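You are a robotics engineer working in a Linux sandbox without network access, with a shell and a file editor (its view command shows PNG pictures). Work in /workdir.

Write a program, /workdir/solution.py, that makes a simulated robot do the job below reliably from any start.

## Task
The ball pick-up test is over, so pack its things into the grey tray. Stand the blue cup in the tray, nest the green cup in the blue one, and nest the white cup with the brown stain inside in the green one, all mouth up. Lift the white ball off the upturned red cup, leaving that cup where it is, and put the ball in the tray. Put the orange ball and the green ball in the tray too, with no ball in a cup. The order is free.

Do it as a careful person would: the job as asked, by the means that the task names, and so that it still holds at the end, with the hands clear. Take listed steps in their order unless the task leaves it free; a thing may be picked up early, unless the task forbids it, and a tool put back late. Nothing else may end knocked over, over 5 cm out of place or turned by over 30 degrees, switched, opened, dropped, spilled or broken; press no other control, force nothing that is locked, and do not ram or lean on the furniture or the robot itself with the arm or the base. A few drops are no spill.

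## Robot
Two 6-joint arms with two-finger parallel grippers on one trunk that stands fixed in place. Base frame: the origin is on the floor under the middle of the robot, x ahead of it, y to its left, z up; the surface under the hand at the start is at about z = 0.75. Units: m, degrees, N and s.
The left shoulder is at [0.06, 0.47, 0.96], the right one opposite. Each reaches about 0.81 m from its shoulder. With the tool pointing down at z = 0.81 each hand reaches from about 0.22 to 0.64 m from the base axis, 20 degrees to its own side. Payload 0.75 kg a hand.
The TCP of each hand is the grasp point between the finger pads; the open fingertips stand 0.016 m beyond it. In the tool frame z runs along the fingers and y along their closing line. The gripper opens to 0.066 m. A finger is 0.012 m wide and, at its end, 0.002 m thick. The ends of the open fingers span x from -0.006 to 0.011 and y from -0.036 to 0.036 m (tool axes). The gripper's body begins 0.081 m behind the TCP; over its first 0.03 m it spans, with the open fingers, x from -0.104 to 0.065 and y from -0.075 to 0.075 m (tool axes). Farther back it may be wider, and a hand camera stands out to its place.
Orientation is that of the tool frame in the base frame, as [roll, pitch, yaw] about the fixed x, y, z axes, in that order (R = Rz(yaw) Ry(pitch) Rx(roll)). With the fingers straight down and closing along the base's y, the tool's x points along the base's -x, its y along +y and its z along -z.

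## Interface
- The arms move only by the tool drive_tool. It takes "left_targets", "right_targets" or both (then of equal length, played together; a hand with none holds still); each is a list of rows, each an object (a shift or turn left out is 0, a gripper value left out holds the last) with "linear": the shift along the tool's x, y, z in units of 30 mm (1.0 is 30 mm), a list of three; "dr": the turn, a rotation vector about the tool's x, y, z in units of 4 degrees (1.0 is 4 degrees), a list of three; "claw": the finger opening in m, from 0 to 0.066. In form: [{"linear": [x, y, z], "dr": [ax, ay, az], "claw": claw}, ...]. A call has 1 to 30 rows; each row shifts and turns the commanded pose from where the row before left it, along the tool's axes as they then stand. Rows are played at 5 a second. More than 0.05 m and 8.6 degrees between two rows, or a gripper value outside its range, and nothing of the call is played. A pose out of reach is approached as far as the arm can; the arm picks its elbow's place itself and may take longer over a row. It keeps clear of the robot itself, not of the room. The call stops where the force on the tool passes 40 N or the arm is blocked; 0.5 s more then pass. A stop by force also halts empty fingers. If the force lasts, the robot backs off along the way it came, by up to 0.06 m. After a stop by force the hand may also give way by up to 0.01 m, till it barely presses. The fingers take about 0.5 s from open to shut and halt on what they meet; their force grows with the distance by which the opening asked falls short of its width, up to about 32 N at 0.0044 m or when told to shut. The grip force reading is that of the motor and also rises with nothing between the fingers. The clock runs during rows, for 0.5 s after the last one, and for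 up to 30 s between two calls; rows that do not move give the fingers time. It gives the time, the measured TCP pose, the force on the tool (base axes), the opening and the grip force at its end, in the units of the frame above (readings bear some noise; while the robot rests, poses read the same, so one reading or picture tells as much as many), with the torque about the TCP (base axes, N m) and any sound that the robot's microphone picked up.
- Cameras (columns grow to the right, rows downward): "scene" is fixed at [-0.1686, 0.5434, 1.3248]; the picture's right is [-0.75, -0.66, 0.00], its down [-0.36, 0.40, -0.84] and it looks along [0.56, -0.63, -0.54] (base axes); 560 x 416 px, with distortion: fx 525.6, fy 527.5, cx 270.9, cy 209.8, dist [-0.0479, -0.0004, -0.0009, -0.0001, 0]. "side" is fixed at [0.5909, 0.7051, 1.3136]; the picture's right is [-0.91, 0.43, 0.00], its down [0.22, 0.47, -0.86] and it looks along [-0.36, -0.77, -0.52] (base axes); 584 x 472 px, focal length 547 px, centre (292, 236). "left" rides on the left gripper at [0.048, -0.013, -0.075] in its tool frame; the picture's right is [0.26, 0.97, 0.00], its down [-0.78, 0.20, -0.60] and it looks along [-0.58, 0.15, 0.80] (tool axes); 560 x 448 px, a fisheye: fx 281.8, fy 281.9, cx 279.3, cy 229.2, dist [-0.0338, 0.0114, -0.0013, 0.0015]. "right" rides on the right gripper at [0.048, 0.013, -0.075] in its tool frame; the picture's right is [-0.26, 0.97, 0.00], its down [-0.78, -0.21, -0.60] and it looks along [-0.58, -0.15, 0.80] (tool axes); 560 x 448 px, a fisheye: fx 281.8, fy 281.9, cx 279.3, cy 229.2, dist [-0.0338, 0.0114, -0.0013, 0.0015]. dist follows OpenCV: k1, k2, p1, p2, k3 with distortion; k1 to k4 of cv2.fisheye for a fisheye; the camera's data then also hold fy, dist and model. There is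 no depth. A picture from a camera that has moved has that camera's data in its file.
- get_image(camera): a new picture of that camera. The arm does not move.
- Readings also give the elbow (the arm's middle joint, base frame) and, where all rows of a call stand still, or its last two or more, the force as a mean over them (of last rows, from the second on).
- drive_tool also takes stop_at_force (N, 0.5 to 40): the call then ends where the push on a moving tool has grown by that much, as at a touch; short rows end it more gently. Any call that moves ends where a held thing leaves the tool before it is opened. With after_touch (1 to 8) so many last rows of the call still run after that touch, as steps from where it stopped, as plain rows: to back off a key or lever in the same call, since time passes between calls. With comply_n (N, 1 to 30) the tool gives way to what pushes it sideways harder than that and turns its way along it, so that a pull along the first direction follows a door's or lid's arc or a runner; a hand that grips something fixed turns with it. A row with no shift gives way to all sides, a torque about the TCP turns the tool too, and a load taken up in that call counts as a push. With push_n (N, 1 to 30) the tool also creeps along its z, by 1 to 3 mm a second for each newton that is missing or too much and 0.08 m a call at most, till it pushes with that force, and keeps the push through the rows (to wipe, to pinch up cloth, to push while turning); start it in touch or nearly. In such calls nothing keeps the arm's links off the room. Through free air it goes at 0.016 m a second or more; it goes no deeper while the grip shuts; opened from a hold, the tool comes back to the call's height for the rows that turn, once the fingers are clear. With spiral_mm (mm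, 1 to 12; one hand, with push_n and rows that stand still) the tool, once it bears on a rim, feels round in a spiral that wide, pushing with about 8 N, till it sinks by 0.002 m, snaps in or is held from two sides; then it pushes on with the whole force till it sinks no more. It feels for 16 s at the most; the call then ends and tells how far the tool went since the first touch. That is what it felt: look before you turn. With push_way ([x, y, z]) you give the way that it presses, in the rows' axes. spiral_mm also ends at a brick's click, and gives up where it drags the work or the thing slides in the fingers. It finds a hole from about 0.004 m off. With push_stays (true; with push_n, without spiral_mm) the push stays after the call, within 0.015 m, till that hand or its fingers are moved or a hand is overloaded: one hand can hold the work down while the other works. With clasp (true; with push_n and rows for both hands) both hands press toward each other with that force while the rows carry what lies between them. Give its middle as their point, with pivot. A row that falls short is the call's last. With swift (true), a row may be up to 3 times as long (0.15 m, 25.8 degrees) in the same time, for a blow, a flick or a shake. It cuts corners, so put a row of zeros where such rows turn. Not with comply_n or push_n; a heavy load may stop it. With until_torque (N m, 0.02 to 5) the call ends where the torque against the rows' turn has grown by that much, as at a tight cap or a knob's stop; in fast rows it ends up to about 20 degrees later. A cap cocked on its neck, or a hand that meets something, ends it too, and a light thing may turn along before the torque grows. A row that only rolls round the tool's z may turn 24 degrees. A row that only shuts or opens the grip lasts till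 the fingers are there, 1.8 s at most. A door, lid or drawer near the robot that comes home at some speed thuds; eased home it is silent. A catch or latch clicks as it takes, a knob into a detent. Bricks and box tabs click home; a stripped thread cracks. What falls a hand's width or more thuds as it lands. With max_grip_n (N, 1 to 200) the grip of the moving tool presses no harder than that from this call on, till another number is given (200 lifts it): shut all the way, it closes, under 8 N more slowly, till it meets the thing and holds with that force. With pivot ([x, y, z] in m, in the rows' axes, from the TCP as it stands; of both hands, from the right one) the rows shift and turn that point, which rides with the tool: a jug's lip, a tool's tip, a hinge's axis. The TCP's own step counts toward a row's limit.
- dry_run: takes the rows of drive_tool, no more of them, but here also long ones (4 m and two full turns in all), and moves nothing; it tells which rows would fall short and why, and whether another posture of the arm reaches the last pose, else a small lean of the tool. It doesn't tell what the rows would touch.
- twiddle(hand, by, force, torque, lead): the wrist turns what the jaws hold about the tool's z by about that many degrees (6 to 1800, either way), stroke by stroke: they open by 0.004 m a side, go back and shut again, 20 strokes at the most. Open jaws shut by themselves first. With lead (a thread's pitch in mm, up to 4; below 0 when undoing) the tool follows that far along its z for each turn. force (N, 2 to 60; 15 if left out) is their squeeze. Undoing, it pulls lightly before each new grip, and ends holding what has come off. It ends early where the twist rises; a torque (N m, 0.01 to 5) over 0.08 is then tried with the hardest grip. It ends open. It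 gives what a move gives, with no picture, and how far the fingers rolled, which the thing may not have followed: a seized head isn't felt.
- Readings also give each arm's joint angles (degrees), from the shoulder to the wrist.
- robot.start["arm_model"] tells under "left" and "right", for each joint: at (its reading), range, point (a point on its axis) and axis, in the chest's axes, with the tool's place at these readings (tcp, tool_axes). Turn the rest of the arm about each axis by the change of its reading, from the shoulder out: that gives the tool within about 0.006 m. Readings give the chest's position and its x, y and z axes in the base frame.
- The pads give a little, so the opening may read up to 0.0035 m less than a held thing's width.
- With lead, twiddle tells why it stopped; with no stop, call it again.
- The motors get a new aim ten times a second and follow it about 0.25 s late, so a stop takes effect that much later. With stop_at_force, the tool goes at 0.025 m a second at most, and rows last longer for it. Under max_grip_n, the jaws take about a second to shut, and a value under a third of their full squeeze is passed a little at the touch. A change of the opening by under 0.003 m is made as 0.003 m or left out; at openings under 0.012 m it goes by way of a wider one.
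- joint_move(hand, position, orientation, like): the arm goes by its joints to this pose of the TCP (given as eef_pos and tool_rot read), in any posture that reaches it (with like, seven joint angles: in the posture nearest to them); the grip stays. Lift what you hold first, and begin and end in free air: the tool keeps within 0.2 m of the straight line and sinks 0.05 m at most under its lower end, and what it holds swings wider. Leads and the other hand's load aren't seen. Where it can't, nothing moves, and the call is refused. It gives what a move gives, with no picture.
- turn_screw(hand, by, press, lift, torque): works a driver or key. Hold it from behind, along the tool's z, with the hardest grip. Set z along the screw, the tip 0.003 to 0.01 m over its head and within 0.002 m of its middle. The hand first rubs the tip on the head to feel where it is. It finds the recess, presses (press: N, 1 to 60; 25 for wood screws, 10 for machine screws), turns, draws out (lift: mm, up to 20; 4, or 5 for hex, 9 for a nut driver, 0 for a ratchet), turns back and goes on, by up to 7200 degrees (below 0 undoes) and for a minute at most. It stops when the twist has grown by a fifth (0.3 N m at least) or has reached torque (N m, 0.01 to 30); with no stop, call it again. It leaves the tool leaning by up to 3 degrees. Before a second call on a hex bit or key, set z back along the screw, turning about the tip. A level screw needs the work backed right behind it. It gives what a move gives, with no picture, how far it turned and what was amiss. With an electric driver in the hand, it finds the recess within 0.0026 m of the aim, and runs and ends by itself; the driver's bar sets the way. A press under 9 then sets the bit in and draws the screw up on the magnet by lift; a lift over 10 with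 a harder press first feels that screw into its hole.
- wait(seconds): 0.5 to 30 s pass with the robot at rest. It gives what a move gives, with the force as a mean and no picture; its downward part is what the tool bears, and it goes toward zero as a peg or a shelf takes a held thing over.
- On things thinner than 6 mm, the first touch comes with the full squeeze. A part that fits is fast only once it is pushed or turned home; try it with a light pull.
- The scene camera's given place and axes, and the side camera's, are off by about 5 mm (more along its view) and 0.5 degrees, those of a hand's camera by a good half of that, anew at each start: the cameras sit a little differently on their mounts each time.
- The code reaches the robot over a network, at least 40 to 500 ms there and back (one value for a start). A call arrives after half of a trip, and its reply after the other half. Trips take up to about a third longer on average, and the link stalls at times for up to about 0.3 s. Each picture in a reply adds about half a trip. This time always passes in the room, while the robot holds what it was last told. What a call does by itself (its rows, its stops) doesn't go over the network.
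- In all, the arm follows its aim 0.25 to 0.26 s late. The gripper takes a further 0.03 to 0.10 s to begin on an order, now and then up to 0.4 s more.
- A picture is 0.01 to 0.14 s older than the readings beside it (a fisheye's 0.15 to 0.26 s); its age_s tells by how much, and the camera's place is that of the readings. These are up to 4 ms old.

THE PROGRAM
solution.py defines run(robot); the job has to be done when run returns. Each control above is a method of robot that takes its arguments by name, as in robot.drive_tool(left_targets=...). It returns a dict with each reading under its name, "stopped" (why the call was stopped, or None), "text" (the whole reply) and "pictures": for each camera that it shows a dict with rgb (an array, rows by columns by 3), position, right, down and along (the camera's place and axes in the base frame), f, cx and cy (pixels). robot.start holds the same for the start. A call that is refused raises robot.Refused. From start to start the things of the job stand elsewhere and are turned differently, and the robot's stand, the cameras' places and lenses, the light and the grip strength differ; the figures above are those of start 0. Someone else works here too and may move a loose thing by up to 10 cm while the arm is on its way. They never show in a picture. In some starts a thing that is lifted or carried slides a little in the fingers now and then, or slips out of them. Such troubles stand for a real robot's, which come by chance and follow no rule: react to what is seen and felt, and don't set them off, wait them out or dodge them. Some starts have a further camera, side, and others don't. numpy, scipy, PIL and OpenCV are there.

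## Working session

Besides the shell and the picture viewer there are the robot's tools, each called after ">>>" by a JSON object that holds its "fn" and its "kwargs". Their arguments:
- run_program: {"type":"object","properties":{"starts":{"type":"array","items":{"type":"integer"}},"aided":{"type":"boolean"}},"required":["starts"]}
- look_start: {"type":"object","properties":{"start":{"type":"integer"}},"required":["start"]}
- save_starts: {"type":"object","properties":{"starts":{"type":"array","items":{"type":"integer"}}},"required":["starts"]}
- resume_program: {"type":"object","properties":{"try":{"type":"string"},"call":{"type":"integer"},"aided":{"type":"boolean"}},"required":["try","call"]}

Start 0 reads:
time: 0.0
left_eef_pos: [0.4012, 0.3068, 1.066]
left_tool_rot: [179.8, -0.6, 180.0]
left_ft_force: [-0.4, -0.7, 0.4]
left_torque: [0.0, -0.04, 0.01]
left_width: 0.066
left_finger_force: 0.1
left_joint angles: [25.5, 4.1, 0.0, 83.9, 0.1, 92.8, 25.4]
left_elbow: [0.1333, 0.435, 1.2549]
right_eef_pos: [0.3534, -0.0285, 1.0131]
right_tool_rot: [-179.3, -0.5, -179.9]
right_ft_force: [1.1, 2.0, 1.5]
right_torque: [-0.1, 0.0, 0.01]
right_width: 0.066
right_finger_force: 0.1
right_joint angles: [56.4, 40.4, 0.0, 37.5, 0.1, 103.0, 56.3]
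right_elbow: [0.193, -0.2699, 1.1499]
chest position: [-0.0, 0.0, 0.9599]
chest axes: [[1.0, 0.0, 0.0], [0.0, 1.0, 0.0], [0.0, 0.0, 1.0]]
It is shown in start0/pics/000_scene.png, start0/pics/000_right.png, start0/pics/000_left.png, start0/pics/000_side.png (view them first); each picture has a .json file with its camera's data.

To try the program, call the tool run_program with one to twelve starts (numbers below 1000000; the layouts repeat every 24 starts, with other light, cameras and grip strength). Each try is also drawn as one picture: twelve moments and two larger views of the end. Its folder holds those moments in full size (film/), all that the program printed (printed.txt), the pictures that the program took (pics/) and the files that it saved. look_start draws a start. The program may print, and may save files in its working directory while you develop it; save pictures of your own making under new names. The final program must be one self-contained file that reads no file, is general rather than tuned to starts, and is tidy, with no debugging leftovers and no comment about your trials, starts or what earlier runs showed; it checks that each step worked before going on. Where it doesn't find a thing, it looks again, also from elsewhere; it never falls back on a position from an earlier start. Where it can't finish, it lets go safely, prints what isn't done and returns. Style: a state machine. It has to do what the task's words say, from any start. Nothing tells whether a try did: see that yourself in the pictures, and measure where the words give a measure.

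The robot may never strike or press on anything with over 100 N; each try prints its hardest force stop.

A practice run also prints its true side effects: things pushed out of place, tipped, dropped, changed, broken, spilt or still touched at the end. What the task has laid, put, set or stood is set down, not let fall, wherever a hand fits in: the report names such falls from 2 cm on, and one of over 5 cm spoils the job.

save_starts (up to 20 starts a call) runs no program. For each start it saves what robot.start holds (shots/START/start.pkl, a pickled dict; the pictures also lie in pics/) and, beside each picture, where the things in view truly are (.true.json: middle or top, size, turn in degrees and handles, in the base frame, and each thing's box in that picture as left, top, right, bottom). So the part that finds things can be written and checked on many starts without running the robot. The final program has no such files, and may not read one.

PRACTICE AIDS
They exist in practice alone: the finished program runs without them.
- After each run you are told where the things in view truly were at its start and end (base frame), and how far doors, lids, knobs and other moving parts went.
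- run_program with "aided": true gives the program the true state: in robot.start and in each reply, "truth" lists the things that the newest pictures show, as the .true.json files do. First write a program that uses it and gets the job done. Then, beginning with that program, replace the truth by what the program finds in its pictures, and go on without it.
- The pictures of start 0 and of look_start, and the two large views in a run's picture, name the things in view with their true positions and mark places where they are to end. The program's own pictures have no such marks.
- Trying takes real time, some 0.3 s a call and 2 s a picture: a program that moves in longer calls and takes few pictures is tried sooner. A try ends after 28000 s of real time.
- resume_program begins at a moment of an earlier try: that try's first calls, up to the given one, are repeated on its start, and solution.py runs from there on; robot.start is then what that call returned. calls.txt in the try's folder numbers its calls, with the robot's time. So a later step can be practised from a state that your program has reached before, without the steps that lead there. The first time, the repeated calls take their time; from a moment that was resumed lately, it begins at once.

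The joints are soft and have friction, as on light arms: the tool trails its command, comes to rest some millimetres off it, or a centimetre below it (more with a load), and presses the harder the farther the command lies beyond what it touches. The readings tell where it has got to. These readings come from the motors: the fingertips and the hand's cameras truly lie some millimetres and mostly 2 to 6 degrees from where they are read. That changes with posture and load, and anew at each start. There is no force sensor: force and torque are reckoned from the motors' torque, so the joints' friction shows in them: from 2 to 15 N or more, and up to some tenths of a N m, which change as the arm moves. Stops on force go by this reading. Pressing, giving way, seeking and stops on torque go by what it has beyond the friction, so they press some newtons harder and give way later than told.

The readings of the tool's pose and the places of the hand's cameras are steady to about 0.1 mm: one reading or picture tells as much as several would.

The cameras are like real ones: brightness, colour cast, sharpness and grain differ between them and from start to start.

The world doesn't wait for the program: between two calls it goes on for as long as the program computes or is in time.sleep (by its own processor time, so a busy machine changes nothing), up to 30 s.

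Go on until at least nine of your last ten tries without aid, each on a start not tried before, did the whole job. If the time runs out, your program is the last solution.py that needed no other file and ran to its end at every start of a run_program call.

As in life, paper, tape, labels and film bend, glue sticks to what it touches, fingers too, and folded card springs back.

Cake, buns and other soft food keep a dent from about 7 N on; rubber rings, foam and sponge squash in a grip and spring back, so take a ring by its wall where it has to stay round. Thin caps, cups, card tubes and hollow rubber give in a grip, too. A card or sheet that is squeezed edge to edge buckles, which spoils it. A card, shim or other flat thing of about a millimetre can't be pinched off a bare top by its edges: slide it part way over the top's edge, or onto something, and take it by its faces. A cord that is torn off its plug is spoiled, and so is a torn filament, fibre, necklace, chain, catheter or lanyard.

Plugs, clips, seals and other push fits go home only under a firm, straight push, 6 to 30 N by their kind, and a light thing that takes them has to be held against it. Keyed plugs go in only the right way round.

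```bash
cd /workdir; ls -laR . | head -50; cat start0/pics/*.json; nproc; free -g; python3 -c "import cv2, scipy, numpy, sys; print(cv2.__version__, scipy.__version__, numpy.__version__, sys.version)"; pip list 2>/dev/null
```

```text
.:
total 16
drwxr-xr-x  4 agent agent 4096 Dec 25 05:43 .
drwxr-xr-x 22 root  root  4096 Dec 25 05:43 ..
drwxr-xr-x  2 agent agent 4096 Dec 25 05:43 pics
drwxr-xr-x  3 agent agent 4096 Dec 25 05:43 start0

./pics:
total 8
drwxr-xr-x 2 agent agent 4096 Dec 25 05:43 .
drwxr-xr-x 4 agent agent 4096 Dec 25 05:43 ..

./start0:
total 12
drwxr-xr-x 3 agent agent 4096 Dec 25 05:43 .
drwxr-xr-x 4 agent agent 4096 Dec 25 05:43 ..
drwxr-xr-x 2 agent agent 4096 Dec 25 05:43 pics

./start0/pics:
total 1540
drwxr-xr-x 2 agent agent   4096 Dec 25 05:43 .
drwxr-xr-x 3 agent agent   4096 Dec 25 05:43 ..
-rw-r--r-- 1 agent agent    274 Jan  1  1970 000_left.json
-rw-r--r-- 1 agent agent 352049 Jan  1  1970 000_left.png
-rw-r--r-- 1 agent agent    276 Jan  1  1970 000_right.json
-rw-r--r-- 1 agent agent 392530 Jan  1  1970 000_right.png
-rw-r--r-- 1 agent agent    281 Jan  1  1970 000_scene.json
-rw-r--r-- 1 agent agent 353494 Jan  1  1970 000_scene.png
-rw-r--r-- 1 agent agent    194 Jan  1  1970 000_side.json
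-rw-r--r-- 1 agent agent 448821 Jan  1  1970 000_side.png
{"position": [0.3524, 0.2952, 1.1407], "right": [-0.2553, 0.9668, 0.0074], "down": [0.7826, 0.2023, 0.5887], "along": [0.5676, 0.156, -0.8083], "f": 281.8, "cx": 279.3, "cy": 229.2, "fy": 281.9, "dist": [-0.0338, 0.0114, -0.0013, 0.0015], "model": "fisheye", "age_s": 0.171}{"position": [0.3044, -0.014, 1.0886], "right": [0.2551, 0.9668, -0.0131], "down": [0.7812, -0.1981, 0.592], "along": [0.5698, -0.1612, -0.8058], "f": 281.8, "cx": 279.3, "cy": 229.2, "fy": 281.9, "dist": [-0.0338, 0.0114, -0.0013, 0.0015], "model": "fisheye", "age_s": 0.176}{"position": [-0.1686, 0.5434, 1.3248], "right": [-0.7486, -0.6631, 0.0], "down": [-0.3573, 0.4034, -0.8424], "along": [0.5586, -0.6306, -0.5389], "f": 525.6, "cx": 270.9, "cy": 209.8, "fy": 527.5, "dist": [-0.0479, -0.0004, -0.0009, -0.0001, 0], "model": "radial", "age_s": 0.126}{"position": [0.5909, 0.7051, 1.3136], "right": [-0.9051, 0.4252, 0.0], "down": [0.2199, 0.468, -0.856], "along": [-0.364, -0.7747, -0.517], "f": 547.3, "cx": 292.0, "cy": 236.0, "age_s": 0.141}2
               total        used        free      shared  buff/cache   available
Mem:               3           0           3           0           0           3
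Swap:              0           0           0
4.12.0 1.16.1 2.3.5 3.13.15 (main, Aug  5 2026, 12:25:43) [GCC 15.3.0]
```

View /workdir/start0/pics/000_scene.png

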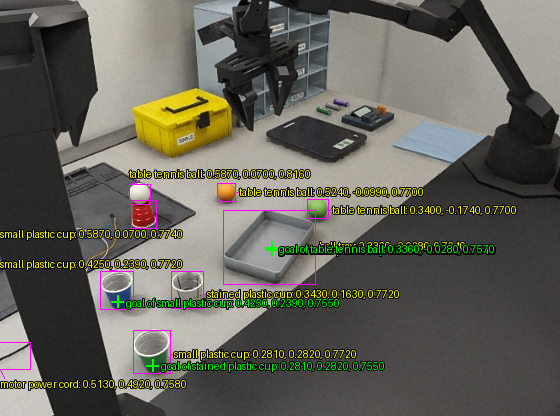

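View /workdir/start0/pics/000_side.png

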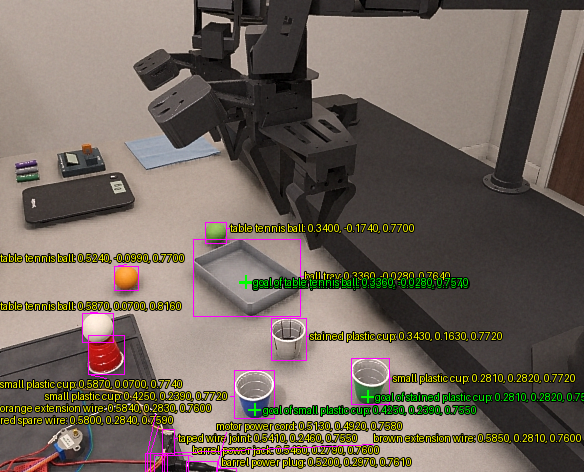

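View /workdir/start0/pics/000_left.png

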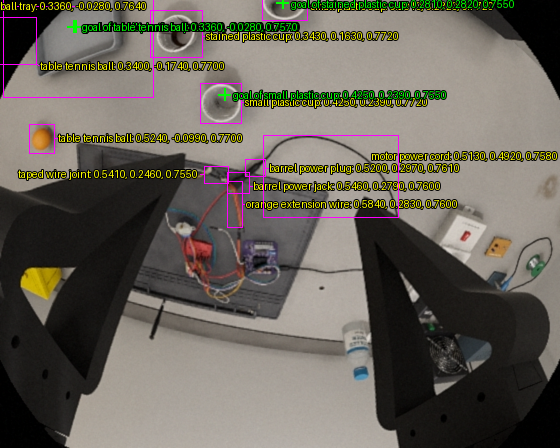

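View /workdir/start0/pics/000_right.png

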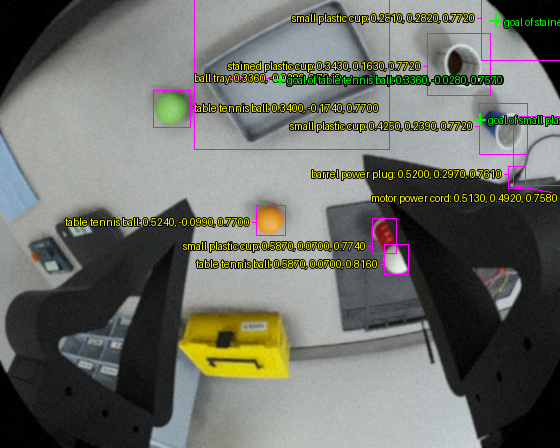

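>>> {"fn": "save_starts", "kwargs": {"starts": [0,1,2,3,4,5,6,7,8,9,10,11,12,13,14,15,16,17,18,19]}}

```text
shots/0: start.pkl, pics/000_scene.true.json, pics/000_right.true.json, pics/000_left.true.json, pics/000_side.true.json
shots/1: start.pkl, pics/000_scene.true.json, pics/000_right.true.json, pics/000_left.true.json, pics/000_side.true.json
shots/2: start.pkl, pics/000_scene.true.json, pics/000_right.true.json, pics/000_left.true.json, pics/000_side.true.json
shots/3: start.pkl, pics/000_scene.true.json, pics/000_right.true.json, pics/000_left.true.json, pics/000_side.true.json
shots/4: start.pkl, pics/000_scene.true.json, pics/000_right.true.json, pics/000_left.true.json, pics/000_side.true.json
shots/5: start.pkl, pics/000_scene.true.json, pics/000_right.true.json, pics/000_left.true.json, pics/000_side.true.json
shots/6: start.pkl, pics/000_scene.true.json, pics/000_right.true.json, pics/000_left.true.json, pics/000_side.true.json
shots/7: start.pkl, pics/000_scene.true.json, pics/000_right.true.json, pics/000_left.true.json, pics/000_side.true.json
shots/8: start.pkl, pics/000_scene.true.json, pics/000_right.true.json, pics/000_left.true.json, pics/000_side.true.json
shots/9: start.pkl, pics/000_scene.true.json, pics/000_right.true.json, pics/000_left.true.json, pics/000_side.true.json
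shots/10: start.pkl, pics/000_scene.true.json, pics/000_right.true.json, pics/000_left.true.json, pics/000_side.true.json
shots/11: start.pkl, pics/000_scene.true.json, pics/000_right.true.json, pics/000_left.true.json, pics/000_side.true.json
shots/12: start.pkl, pics/000_scene.true.json, pics/000_right.true.json, pics/000_left.true.json, pics/000_side.true.json
shots/13: start.pkl, pics/000_scene.true.json, pics/000_right.true.json, pics/000_left.true.json, pics/000_side.true.json
shots/14: start.pkl, pics/000_scene.true.json, pics/000_right.true.json, pics/000_left.true.json, pics/000_side.true.json
shots/15: start.pkl, pics/000_scene.true.json, pics/000_right.true.json, pics/000_left.true.json, pics/000_side.true.json
shots/16: start.pkl, pics/000_scene.true.json, pics/000_right.true.json, pics/000_left.true.json, pics/000_side.true.json
shots/17: start.pkl, pics/000_scene.true.json, pics/000_right.true.json, pics/000_left.true.json, pics/000_side.true.json
shots/18: start.pkl, pics/000_scene.true.json, pics/000_right.true.json, pics/000_left.true.json, pics/000_side.true.json
shots/19: start.pkl, pics/000_scene.true.json, pics/000_right.true.json, pics/000_left.true.json, pics/000_side.true.json
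```

>>> {"fn": "save_starts", "kwargs": {"starts": [20,21,22,23,24,25,26,27,28,29,30,31,32,33,34,35,36,37,38,39]}}

```text
shots/20: start.pkl, pics/000_scene.true.json, pics/000_right.true.json, pics/000_left.true.json, pics/000_side.true.json
shots/21: start.pkl, pics/000_scene.true.json, pics/000_right.true.json, pics/000_left.true.json, pics/000_side.true.json
shots/22: start.pkl, pics/000_scene.true.json, pics/000_right.true.json, pics/000_left.true.json, pics/000_side.true.json
shots/23: start.pkl, pics/000_scene.true.json, pics/000_right.true.json, pics/000_left.true.json, pics/000_side.true.json
shots/24: start.pkl, pics/000_scene.true.json, pics/000_right.true.json, pics/000_left.true.json, pics/000_side.true.json
shots/25: start.pkl, pics/000_scene.true.json, pics/000_right.true.json, pics/000_left.true.json, pics/000_side.true.json
shots/26: start.pkl, pics/000_scene.true.json, pics/000_right.true.json, pics/000_left.true.json, pics/000_side.true.json
shots/27: start.pkl, pics/000_scene.true.json, pics/000_right.true.json, pics/000_left.true.json, pics/000_side.true.json
shots/28: start.pkl, pics/000_scene.true.json, pics/000_right.true.json, pics/000_left.true.json, pics/000_side.true.json
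shots/29: start.pkl, pics/000_scene.true.json, pics/000_right.true.json, pics/000_left.true.json, pics/000_side.true.json
shots/30: start.pkl, pics/000_scene.true.json, pics/000_right.true.json, pics/000_left.true.json, pics/000_side.true.json
shots/31: start.pkl, pics/000_scene.true.json, pics/000_right.true.json, pics/000_left.true.json, pics/000_side.true.json
shots/32: start.pkl, pics/000_scene.true.json, pics/000_right.true.json, pics/000_left.true.json, pics/000_side.true.json
shots/33: start.pkl, pics/000_scene.true.json, pics/000_right.true.json, pics/000_left.true.json, pics/000_side.true.json
shots/34: start.pkl, pics/000_scene.true.json, pics/000_right.true.json, pics/000_left.true.json, pics/000_side.true.json
shots/35: start.pkl, pics/000_scene.true.json, pics/000_right.true.json, pics/000_left.true.json, pics/000_side.true.json
shots/36: start.pkl, pics/000_scene.true.json, pics/000_right.true.json, pics/000_left.true.json, pics/000_side.true.json
shots/37: start.pkl, pics/000_scene.true.json, pics/000_right.true.json, pics/000_left.true.json, pics/000_side.true.json
shots/38: start.pkl, pics/000_scene.true.json, pics/000_right.true.json, pics/000_left.true.json, pics/000_side.true.json
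shots/39: start.pkl, pics/000_scene.true.json, pics/000_right.true.json, pics/000_left.true.json, pics/000_side.true.json
```

```bash
cd /workdir; ls shots/0 shots/0/pics; cat shots/0/pics/000_scene.true.json; echo; python3 -c "
import pickle
d=pickle.load(open('shots/0/start.pkl','rb'))
for k,v in d.items():
    if k=='pictures':
        for c,p in v.items():
            print(c,{a:(b if a!='rgb' else b.shape) for a,b in p.items()})
    else: print(k,repr(v))
"
```

```text
shots/0:
pics
start.pkl

shots/0/pics:
000_left.json
000_left.png
000_left.true.json
000_right.json
000_right.png
000_right.true.json
000_scene.json
000_scene.png
000_scene.true.json
000_side.json
000_side.png
000_side.true.json
{"time_s": 0.0, "things": [{"name": "small plastic cup", "centre": [0.425, 0.239, 0.772], "size": [0.05, 0.05, 0.045], "yaw": 115.0, "tilt": 0, "foot_top_z": [0.75, 0.795], "box": [100, 271, 133, 309]}, {"name": "ball tray", "top": [0.336, -0.028, 0.754], "size": [0.164, 0.104], "yaw": 106.0}, {"name": "small plastic cup", "centre": [0.281, 0.282, 0.772], "size": [0.05, 0.05, 0.045], "yaw": -99.0, "tilt": 0, "foot_top_z": [0.75, 0.795], "box": [133, 330, 170, 373]}, {"name": "stained plastic cup", "centre": [0.343, 0.163, 0.772], "size": [0.05, 0.05, 0.045], "yaw": -14.0, "tilt": 0, "foot_top_z": [0.75, 0.795], "box": [171, 271, 203, 308]}, {"name": "table tennis ball", "centre": [0.587, 0.07, 0.816], "size": [0.04, 0.04, 0.04], "yaw": -90.0, "tilt": 0, "foot_top_z": [0.796, 0.836], "box": [129, 184, 150, 204]}, {"name": "table tennis ball", "centre": [0.524, -0.099, 0.77], "size": [0.04, 0.04, 0.04], "yaw": -85.0, "tilt": 0, "foot_top_z": [0.75, 0.79], "box": [217, 183, 235, 201]}, {"name": "table tennis ball", "centre": [0.34, -0.174, 0.77], "size": [0.04, 0.04, 0.04], "yaw":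 44.0, "tilt": 0, "foot_top_z": [0.75, 0.79], "box": [307, 199, 328, 218]}, {"name": "ball tray", "centre": [0.336, -0.028, 0.764], "size": [0.17, 0.11, 0.028], "yaw": 106.0, "tilt": 0, "foot_top_z": [0.75, 0.778], "box": [223, 210, 315, 284]}, {"name": "barrel power plug", "centre": [0.52, 0.297, 0.761], "size": [0.01, 0.01, 0.042], "yaw": -124.0, "tilt": 88, "foot_top_z": [0.755, 0.767]}, {"name": "barrel power jack", "centre": [0.546, 0.279, 0.76], "size": [0.014, 0.012, 0.037], "yaw": -124.0, "tilt": 88, "foot_top_z": [0.753, 0.767]}, {"name": "small plastic cup", "centre": [0.587, 0.07, 0.774], "size": [0.05, 0.05, 0.045], "yaw": -90.0, "tilt": 180, "foot_top_z": [0.752, 0.797], "box": [131, 200, 156, 228]}, {"name": "taped wire joint", "centre": [0.541, 0.246, 0.755], "size": [0.04, 0.017, 0.007], "yaw": -104.0, "tilt": 2, "foot_top_z": [0.752, 0.759]}, {"name": "red spare wire", "centre": [0.58, 0.284, 0.759], "corners": [[0.627, 0.301, 0.753], [0.627, 0.301, 0.753], [0.548, 0.27, 0.768], [0.549, 0.265, 0.754]], "top_z": 0.769}, {"name": "orange extension wire", "centre": [0.584, 0.283, 0.76], "corners": [[0.63, 0.297, 0.753], [0.63, 0.297, 0.753], [0.553, 0.272, 0.769], [0.551, 0.264, 0.756]], "top_z": 0.769}, {"name": "brown extension wire", "centre": [0.585, 0.281, 0.76], "corners": [[0.63, 0.296, 0.753], [0.63, 0.296, 0.753], [0.554, 0.271, 0.769], [0.552, 0.263, 0.755]], "top_z": 0.769}, {"name": "motor power cord", "centre": [0.513, 0.492, 0.758], "corners": [[0.597, 0.668, 0.803], [0.597, 0.668, 0.803], [0.461, 0.343, 0.752], [0.501, 0.31, 0.762]], "top_z": 0.803, "box": [-21, 342, 30, 369]}]}
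stopped None
text 'time: 0.0\nleft_eef_pos: [0.4012, 0.3068, 1.066]\nleft_tool_rot: [179.8, -0.6, 180.0]\nleft_ft_force: [-0.4, -0.7, 0.4]\nleft_torque: [0.0, -0.04, 0.01]\nleft_width: 0.066\nleft_finger_force: 0.1\nleft_joint angles: [25.5, 4.1, 0.0, 83.9, 0.1, 92.8, 25.4]\nleft_elbow: [0.1333, 0.435, 1.2549]\nright_eef_pos: [0.3534, -0.0285, 1.0131]\nright_tool_rot: [-179.3, -0.5, -179.9]\nright_ft_force: [1.1, 2.0, 1.5]\nright_torque: [-0.1, 0.0, 0.01]\nright_width: 0.066\nright_finger_force: 0.1\nright_joint angles: [56.4, 40.4, 0.0, 37.5, 0.1, 103.0, 56.3]\nright_elbow: [0.193, -0.2699, 1.1499]\nchest position: [-0.0, 0.0, 0.9599]\nchest axes: [[1.0, 0.0, 0.0], [0.0, 1.0, 0.0], [0.0, 0.0, 1.0]]'
time 0.0
left_eef_pos [0.4012, 0.3068, 1.066]
left_tool_rot [179.8, -0.6, 180.0]
left_ft_force [-0.4, -0.7, 0.4]
left_torque [0.0, -0.04, 0.01]
left_width 0.066
left_finger_force 0.1
left_joint angles [25.5, 4.1, 0.0, 83.9, 0.1, 92.8, 25.4]
left_elbow [0.1333, 0.435, 1.2549]
right_eef_pos [0.3534, -0.0285, 1.0131]
right_tool_rot [-179.3, -0.5, -179.9]
right_ft_force [1.1, 2.0, 1.5]
right_torque [-0.1, 0.0, 0.01]
right_width 0.066
right_finger_force 0.1
right_joint angles [56.4, 40.4, 0.0, 37.5, 0.1, 103.0, 56.3]
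right_elbow [0.193, -0.2699, 1.1499]
chest position [-0.0, 0.0, 0.9599]
chest axes [[1.0, 0.0, 0.0], [0.0, 1.0, 0.0], [0.0, 0.0, 1.0]]
scene {'position': array([-0.1686,  0.5434,  1.3248]), 'right': array([-0.7486, -0.6631,  0.    ]), 'down': array([-0.3573,  0.4034, -0.8424]), 'along': array([ 0.5586, -0.6306, -0.5389]), 'f': 525.6, 'cx': 270.9, 'cy': 209.8, 'fy': 527.5, 'dist': array([-0.0479, -0.0004, -0.0009, -0.0001,  0.    ]), 'model': 'radial', 'age_s': 0.126, 'rgb': (416, 560, 3)}
right {'position': array([ 0.3044, -0.014 ,  1.0886]), 'right': array([ 0.2551,  0.9668, -0.0131]), 'down': array([ 0.7812, -0.1981,  0.592 ]), 'along': array([ 0.5698, -0.1612, -0.8058]), 'f': 281.8, 'cx': 279.3, 'cy': 229.2, 'fy': 281.9, 'dist': array([-0.0338,  0.0114, -0.0013,  0.0015]), 'model': 'fisheye', 'age_s': 0.176, 'rgb': (448, 560, 3)}
left {'position': array([0.3524, 0.2952, 1.1407]), 'right': array([-0.2553,  0.9668,  0.0074]), 'down': array([0.7826, 0.2023, 0.5887]), 'along': array([ 0.5676,  0.156 , -0.8083]), 'f': 281.8, 'cx': 279.3, 'cy': 229.2, 'fy': 281.9, 'dist': array([-0.0338,  0.0114, -0.0013,  0.0015]), 'model': 'fisheye', 'age_s': 0.171, 'rgb': (448, 560, 3)}
side {'position': array([0.5909, 0.7051, 1.3136]), 'right': array([-0.9051,  0.4252,  0.    ]), 'down': array([ 0.2199,  0.468 , -0.856 ]), 'along': array([-0.364 , -0.7747, -0.517 ]), 'f': 547.3, 'cx': 292.0, 'cy': 236.0, 'age_s': 0.141, 'rgb': (472, 584, 3)}
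arm_model {'left': {'at': [25.48, 4.08, 0.0, 83.87, 0.1, 92.76, 25.41], 'range': [[-175.0, 175.0], [-104.0, 70.0], [0.0, 0.0], [2.0, 178.0], [-175.0, 175.0], [-105.0, 126.0], [-175.0, 175.0]], 'point': [[0.06, 0.47, -0.048], [0.06, 0.47, 0.0], [0.06, 0.47, 0.0], [0.1329, 0.4353, 0.295], [0.3133, 0.3493, 0.3021], [0.4035, 0.3063, 0.3057], [0.4023, 0.3067, 0.201]], 'axis': [[0.0, 0.0, -1.0], [0.4303, 0.9027, 0.0], [0.0, 0.0, 0.0], [0.4303, 0.9027, 0.0], [-0.9021, 0.43, -0.0357], [0.4303, 0.9027, -0.0018], [0.0121, -0.0038, 0.9999]], 'slides': [False, False, False, False, False, False, False], 'tcp': [0.4012, 0.307, 0.106], 'tool_axes': [[-0.9999, 0.0006, 0.0113], [0.0007, 1.0, 0.0038], [-0.0113, 0.0038, -0.9999]]}, 'right': {'at': [56.4, 40.36, 0.0, 37.54, 0.05, 102.98, 56.29], 'range': [[-175.0, 175.0], [-104.0, 70.0], [0.0, 0.0], [2.0, 178.0], [-175.0, 175.0], [-105.0, 126.0], [-175.0, 175.0]], 'point': [[0.06, -0.47, -0.0481], [0.06, -0.47, 0.0], [0.06, -0.47, 0.0], [0.1926, -0.2704, 0.19], [0.3008, -0.1075, 0.232], [0.3549, -0.0261, 0.2529], [0.354, -0.0274, 0.1482]], 'axis': [[0.0, 0.0, 1.0], [-0.8329, 0.5534, 0.0], [0.0, 0.0, 0.0], [-0.8329, 0.5534, 0.0], [0.5411, 0.8144, 0.2096], [-0.833, 0.5532, 0.0009], [-0.0092, -0.0123, -0.9999]], 'slides': [False, False, False, False, False, False, False], 'tcp': [0.3532, -0.0285, 0.0532], 'tool_axes': [[-1.0, -0.0012, 0.0085], [-0.0013, 0.9999, -0.0123], [-0.0084, -0.0123, -0.9999]]}}
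```

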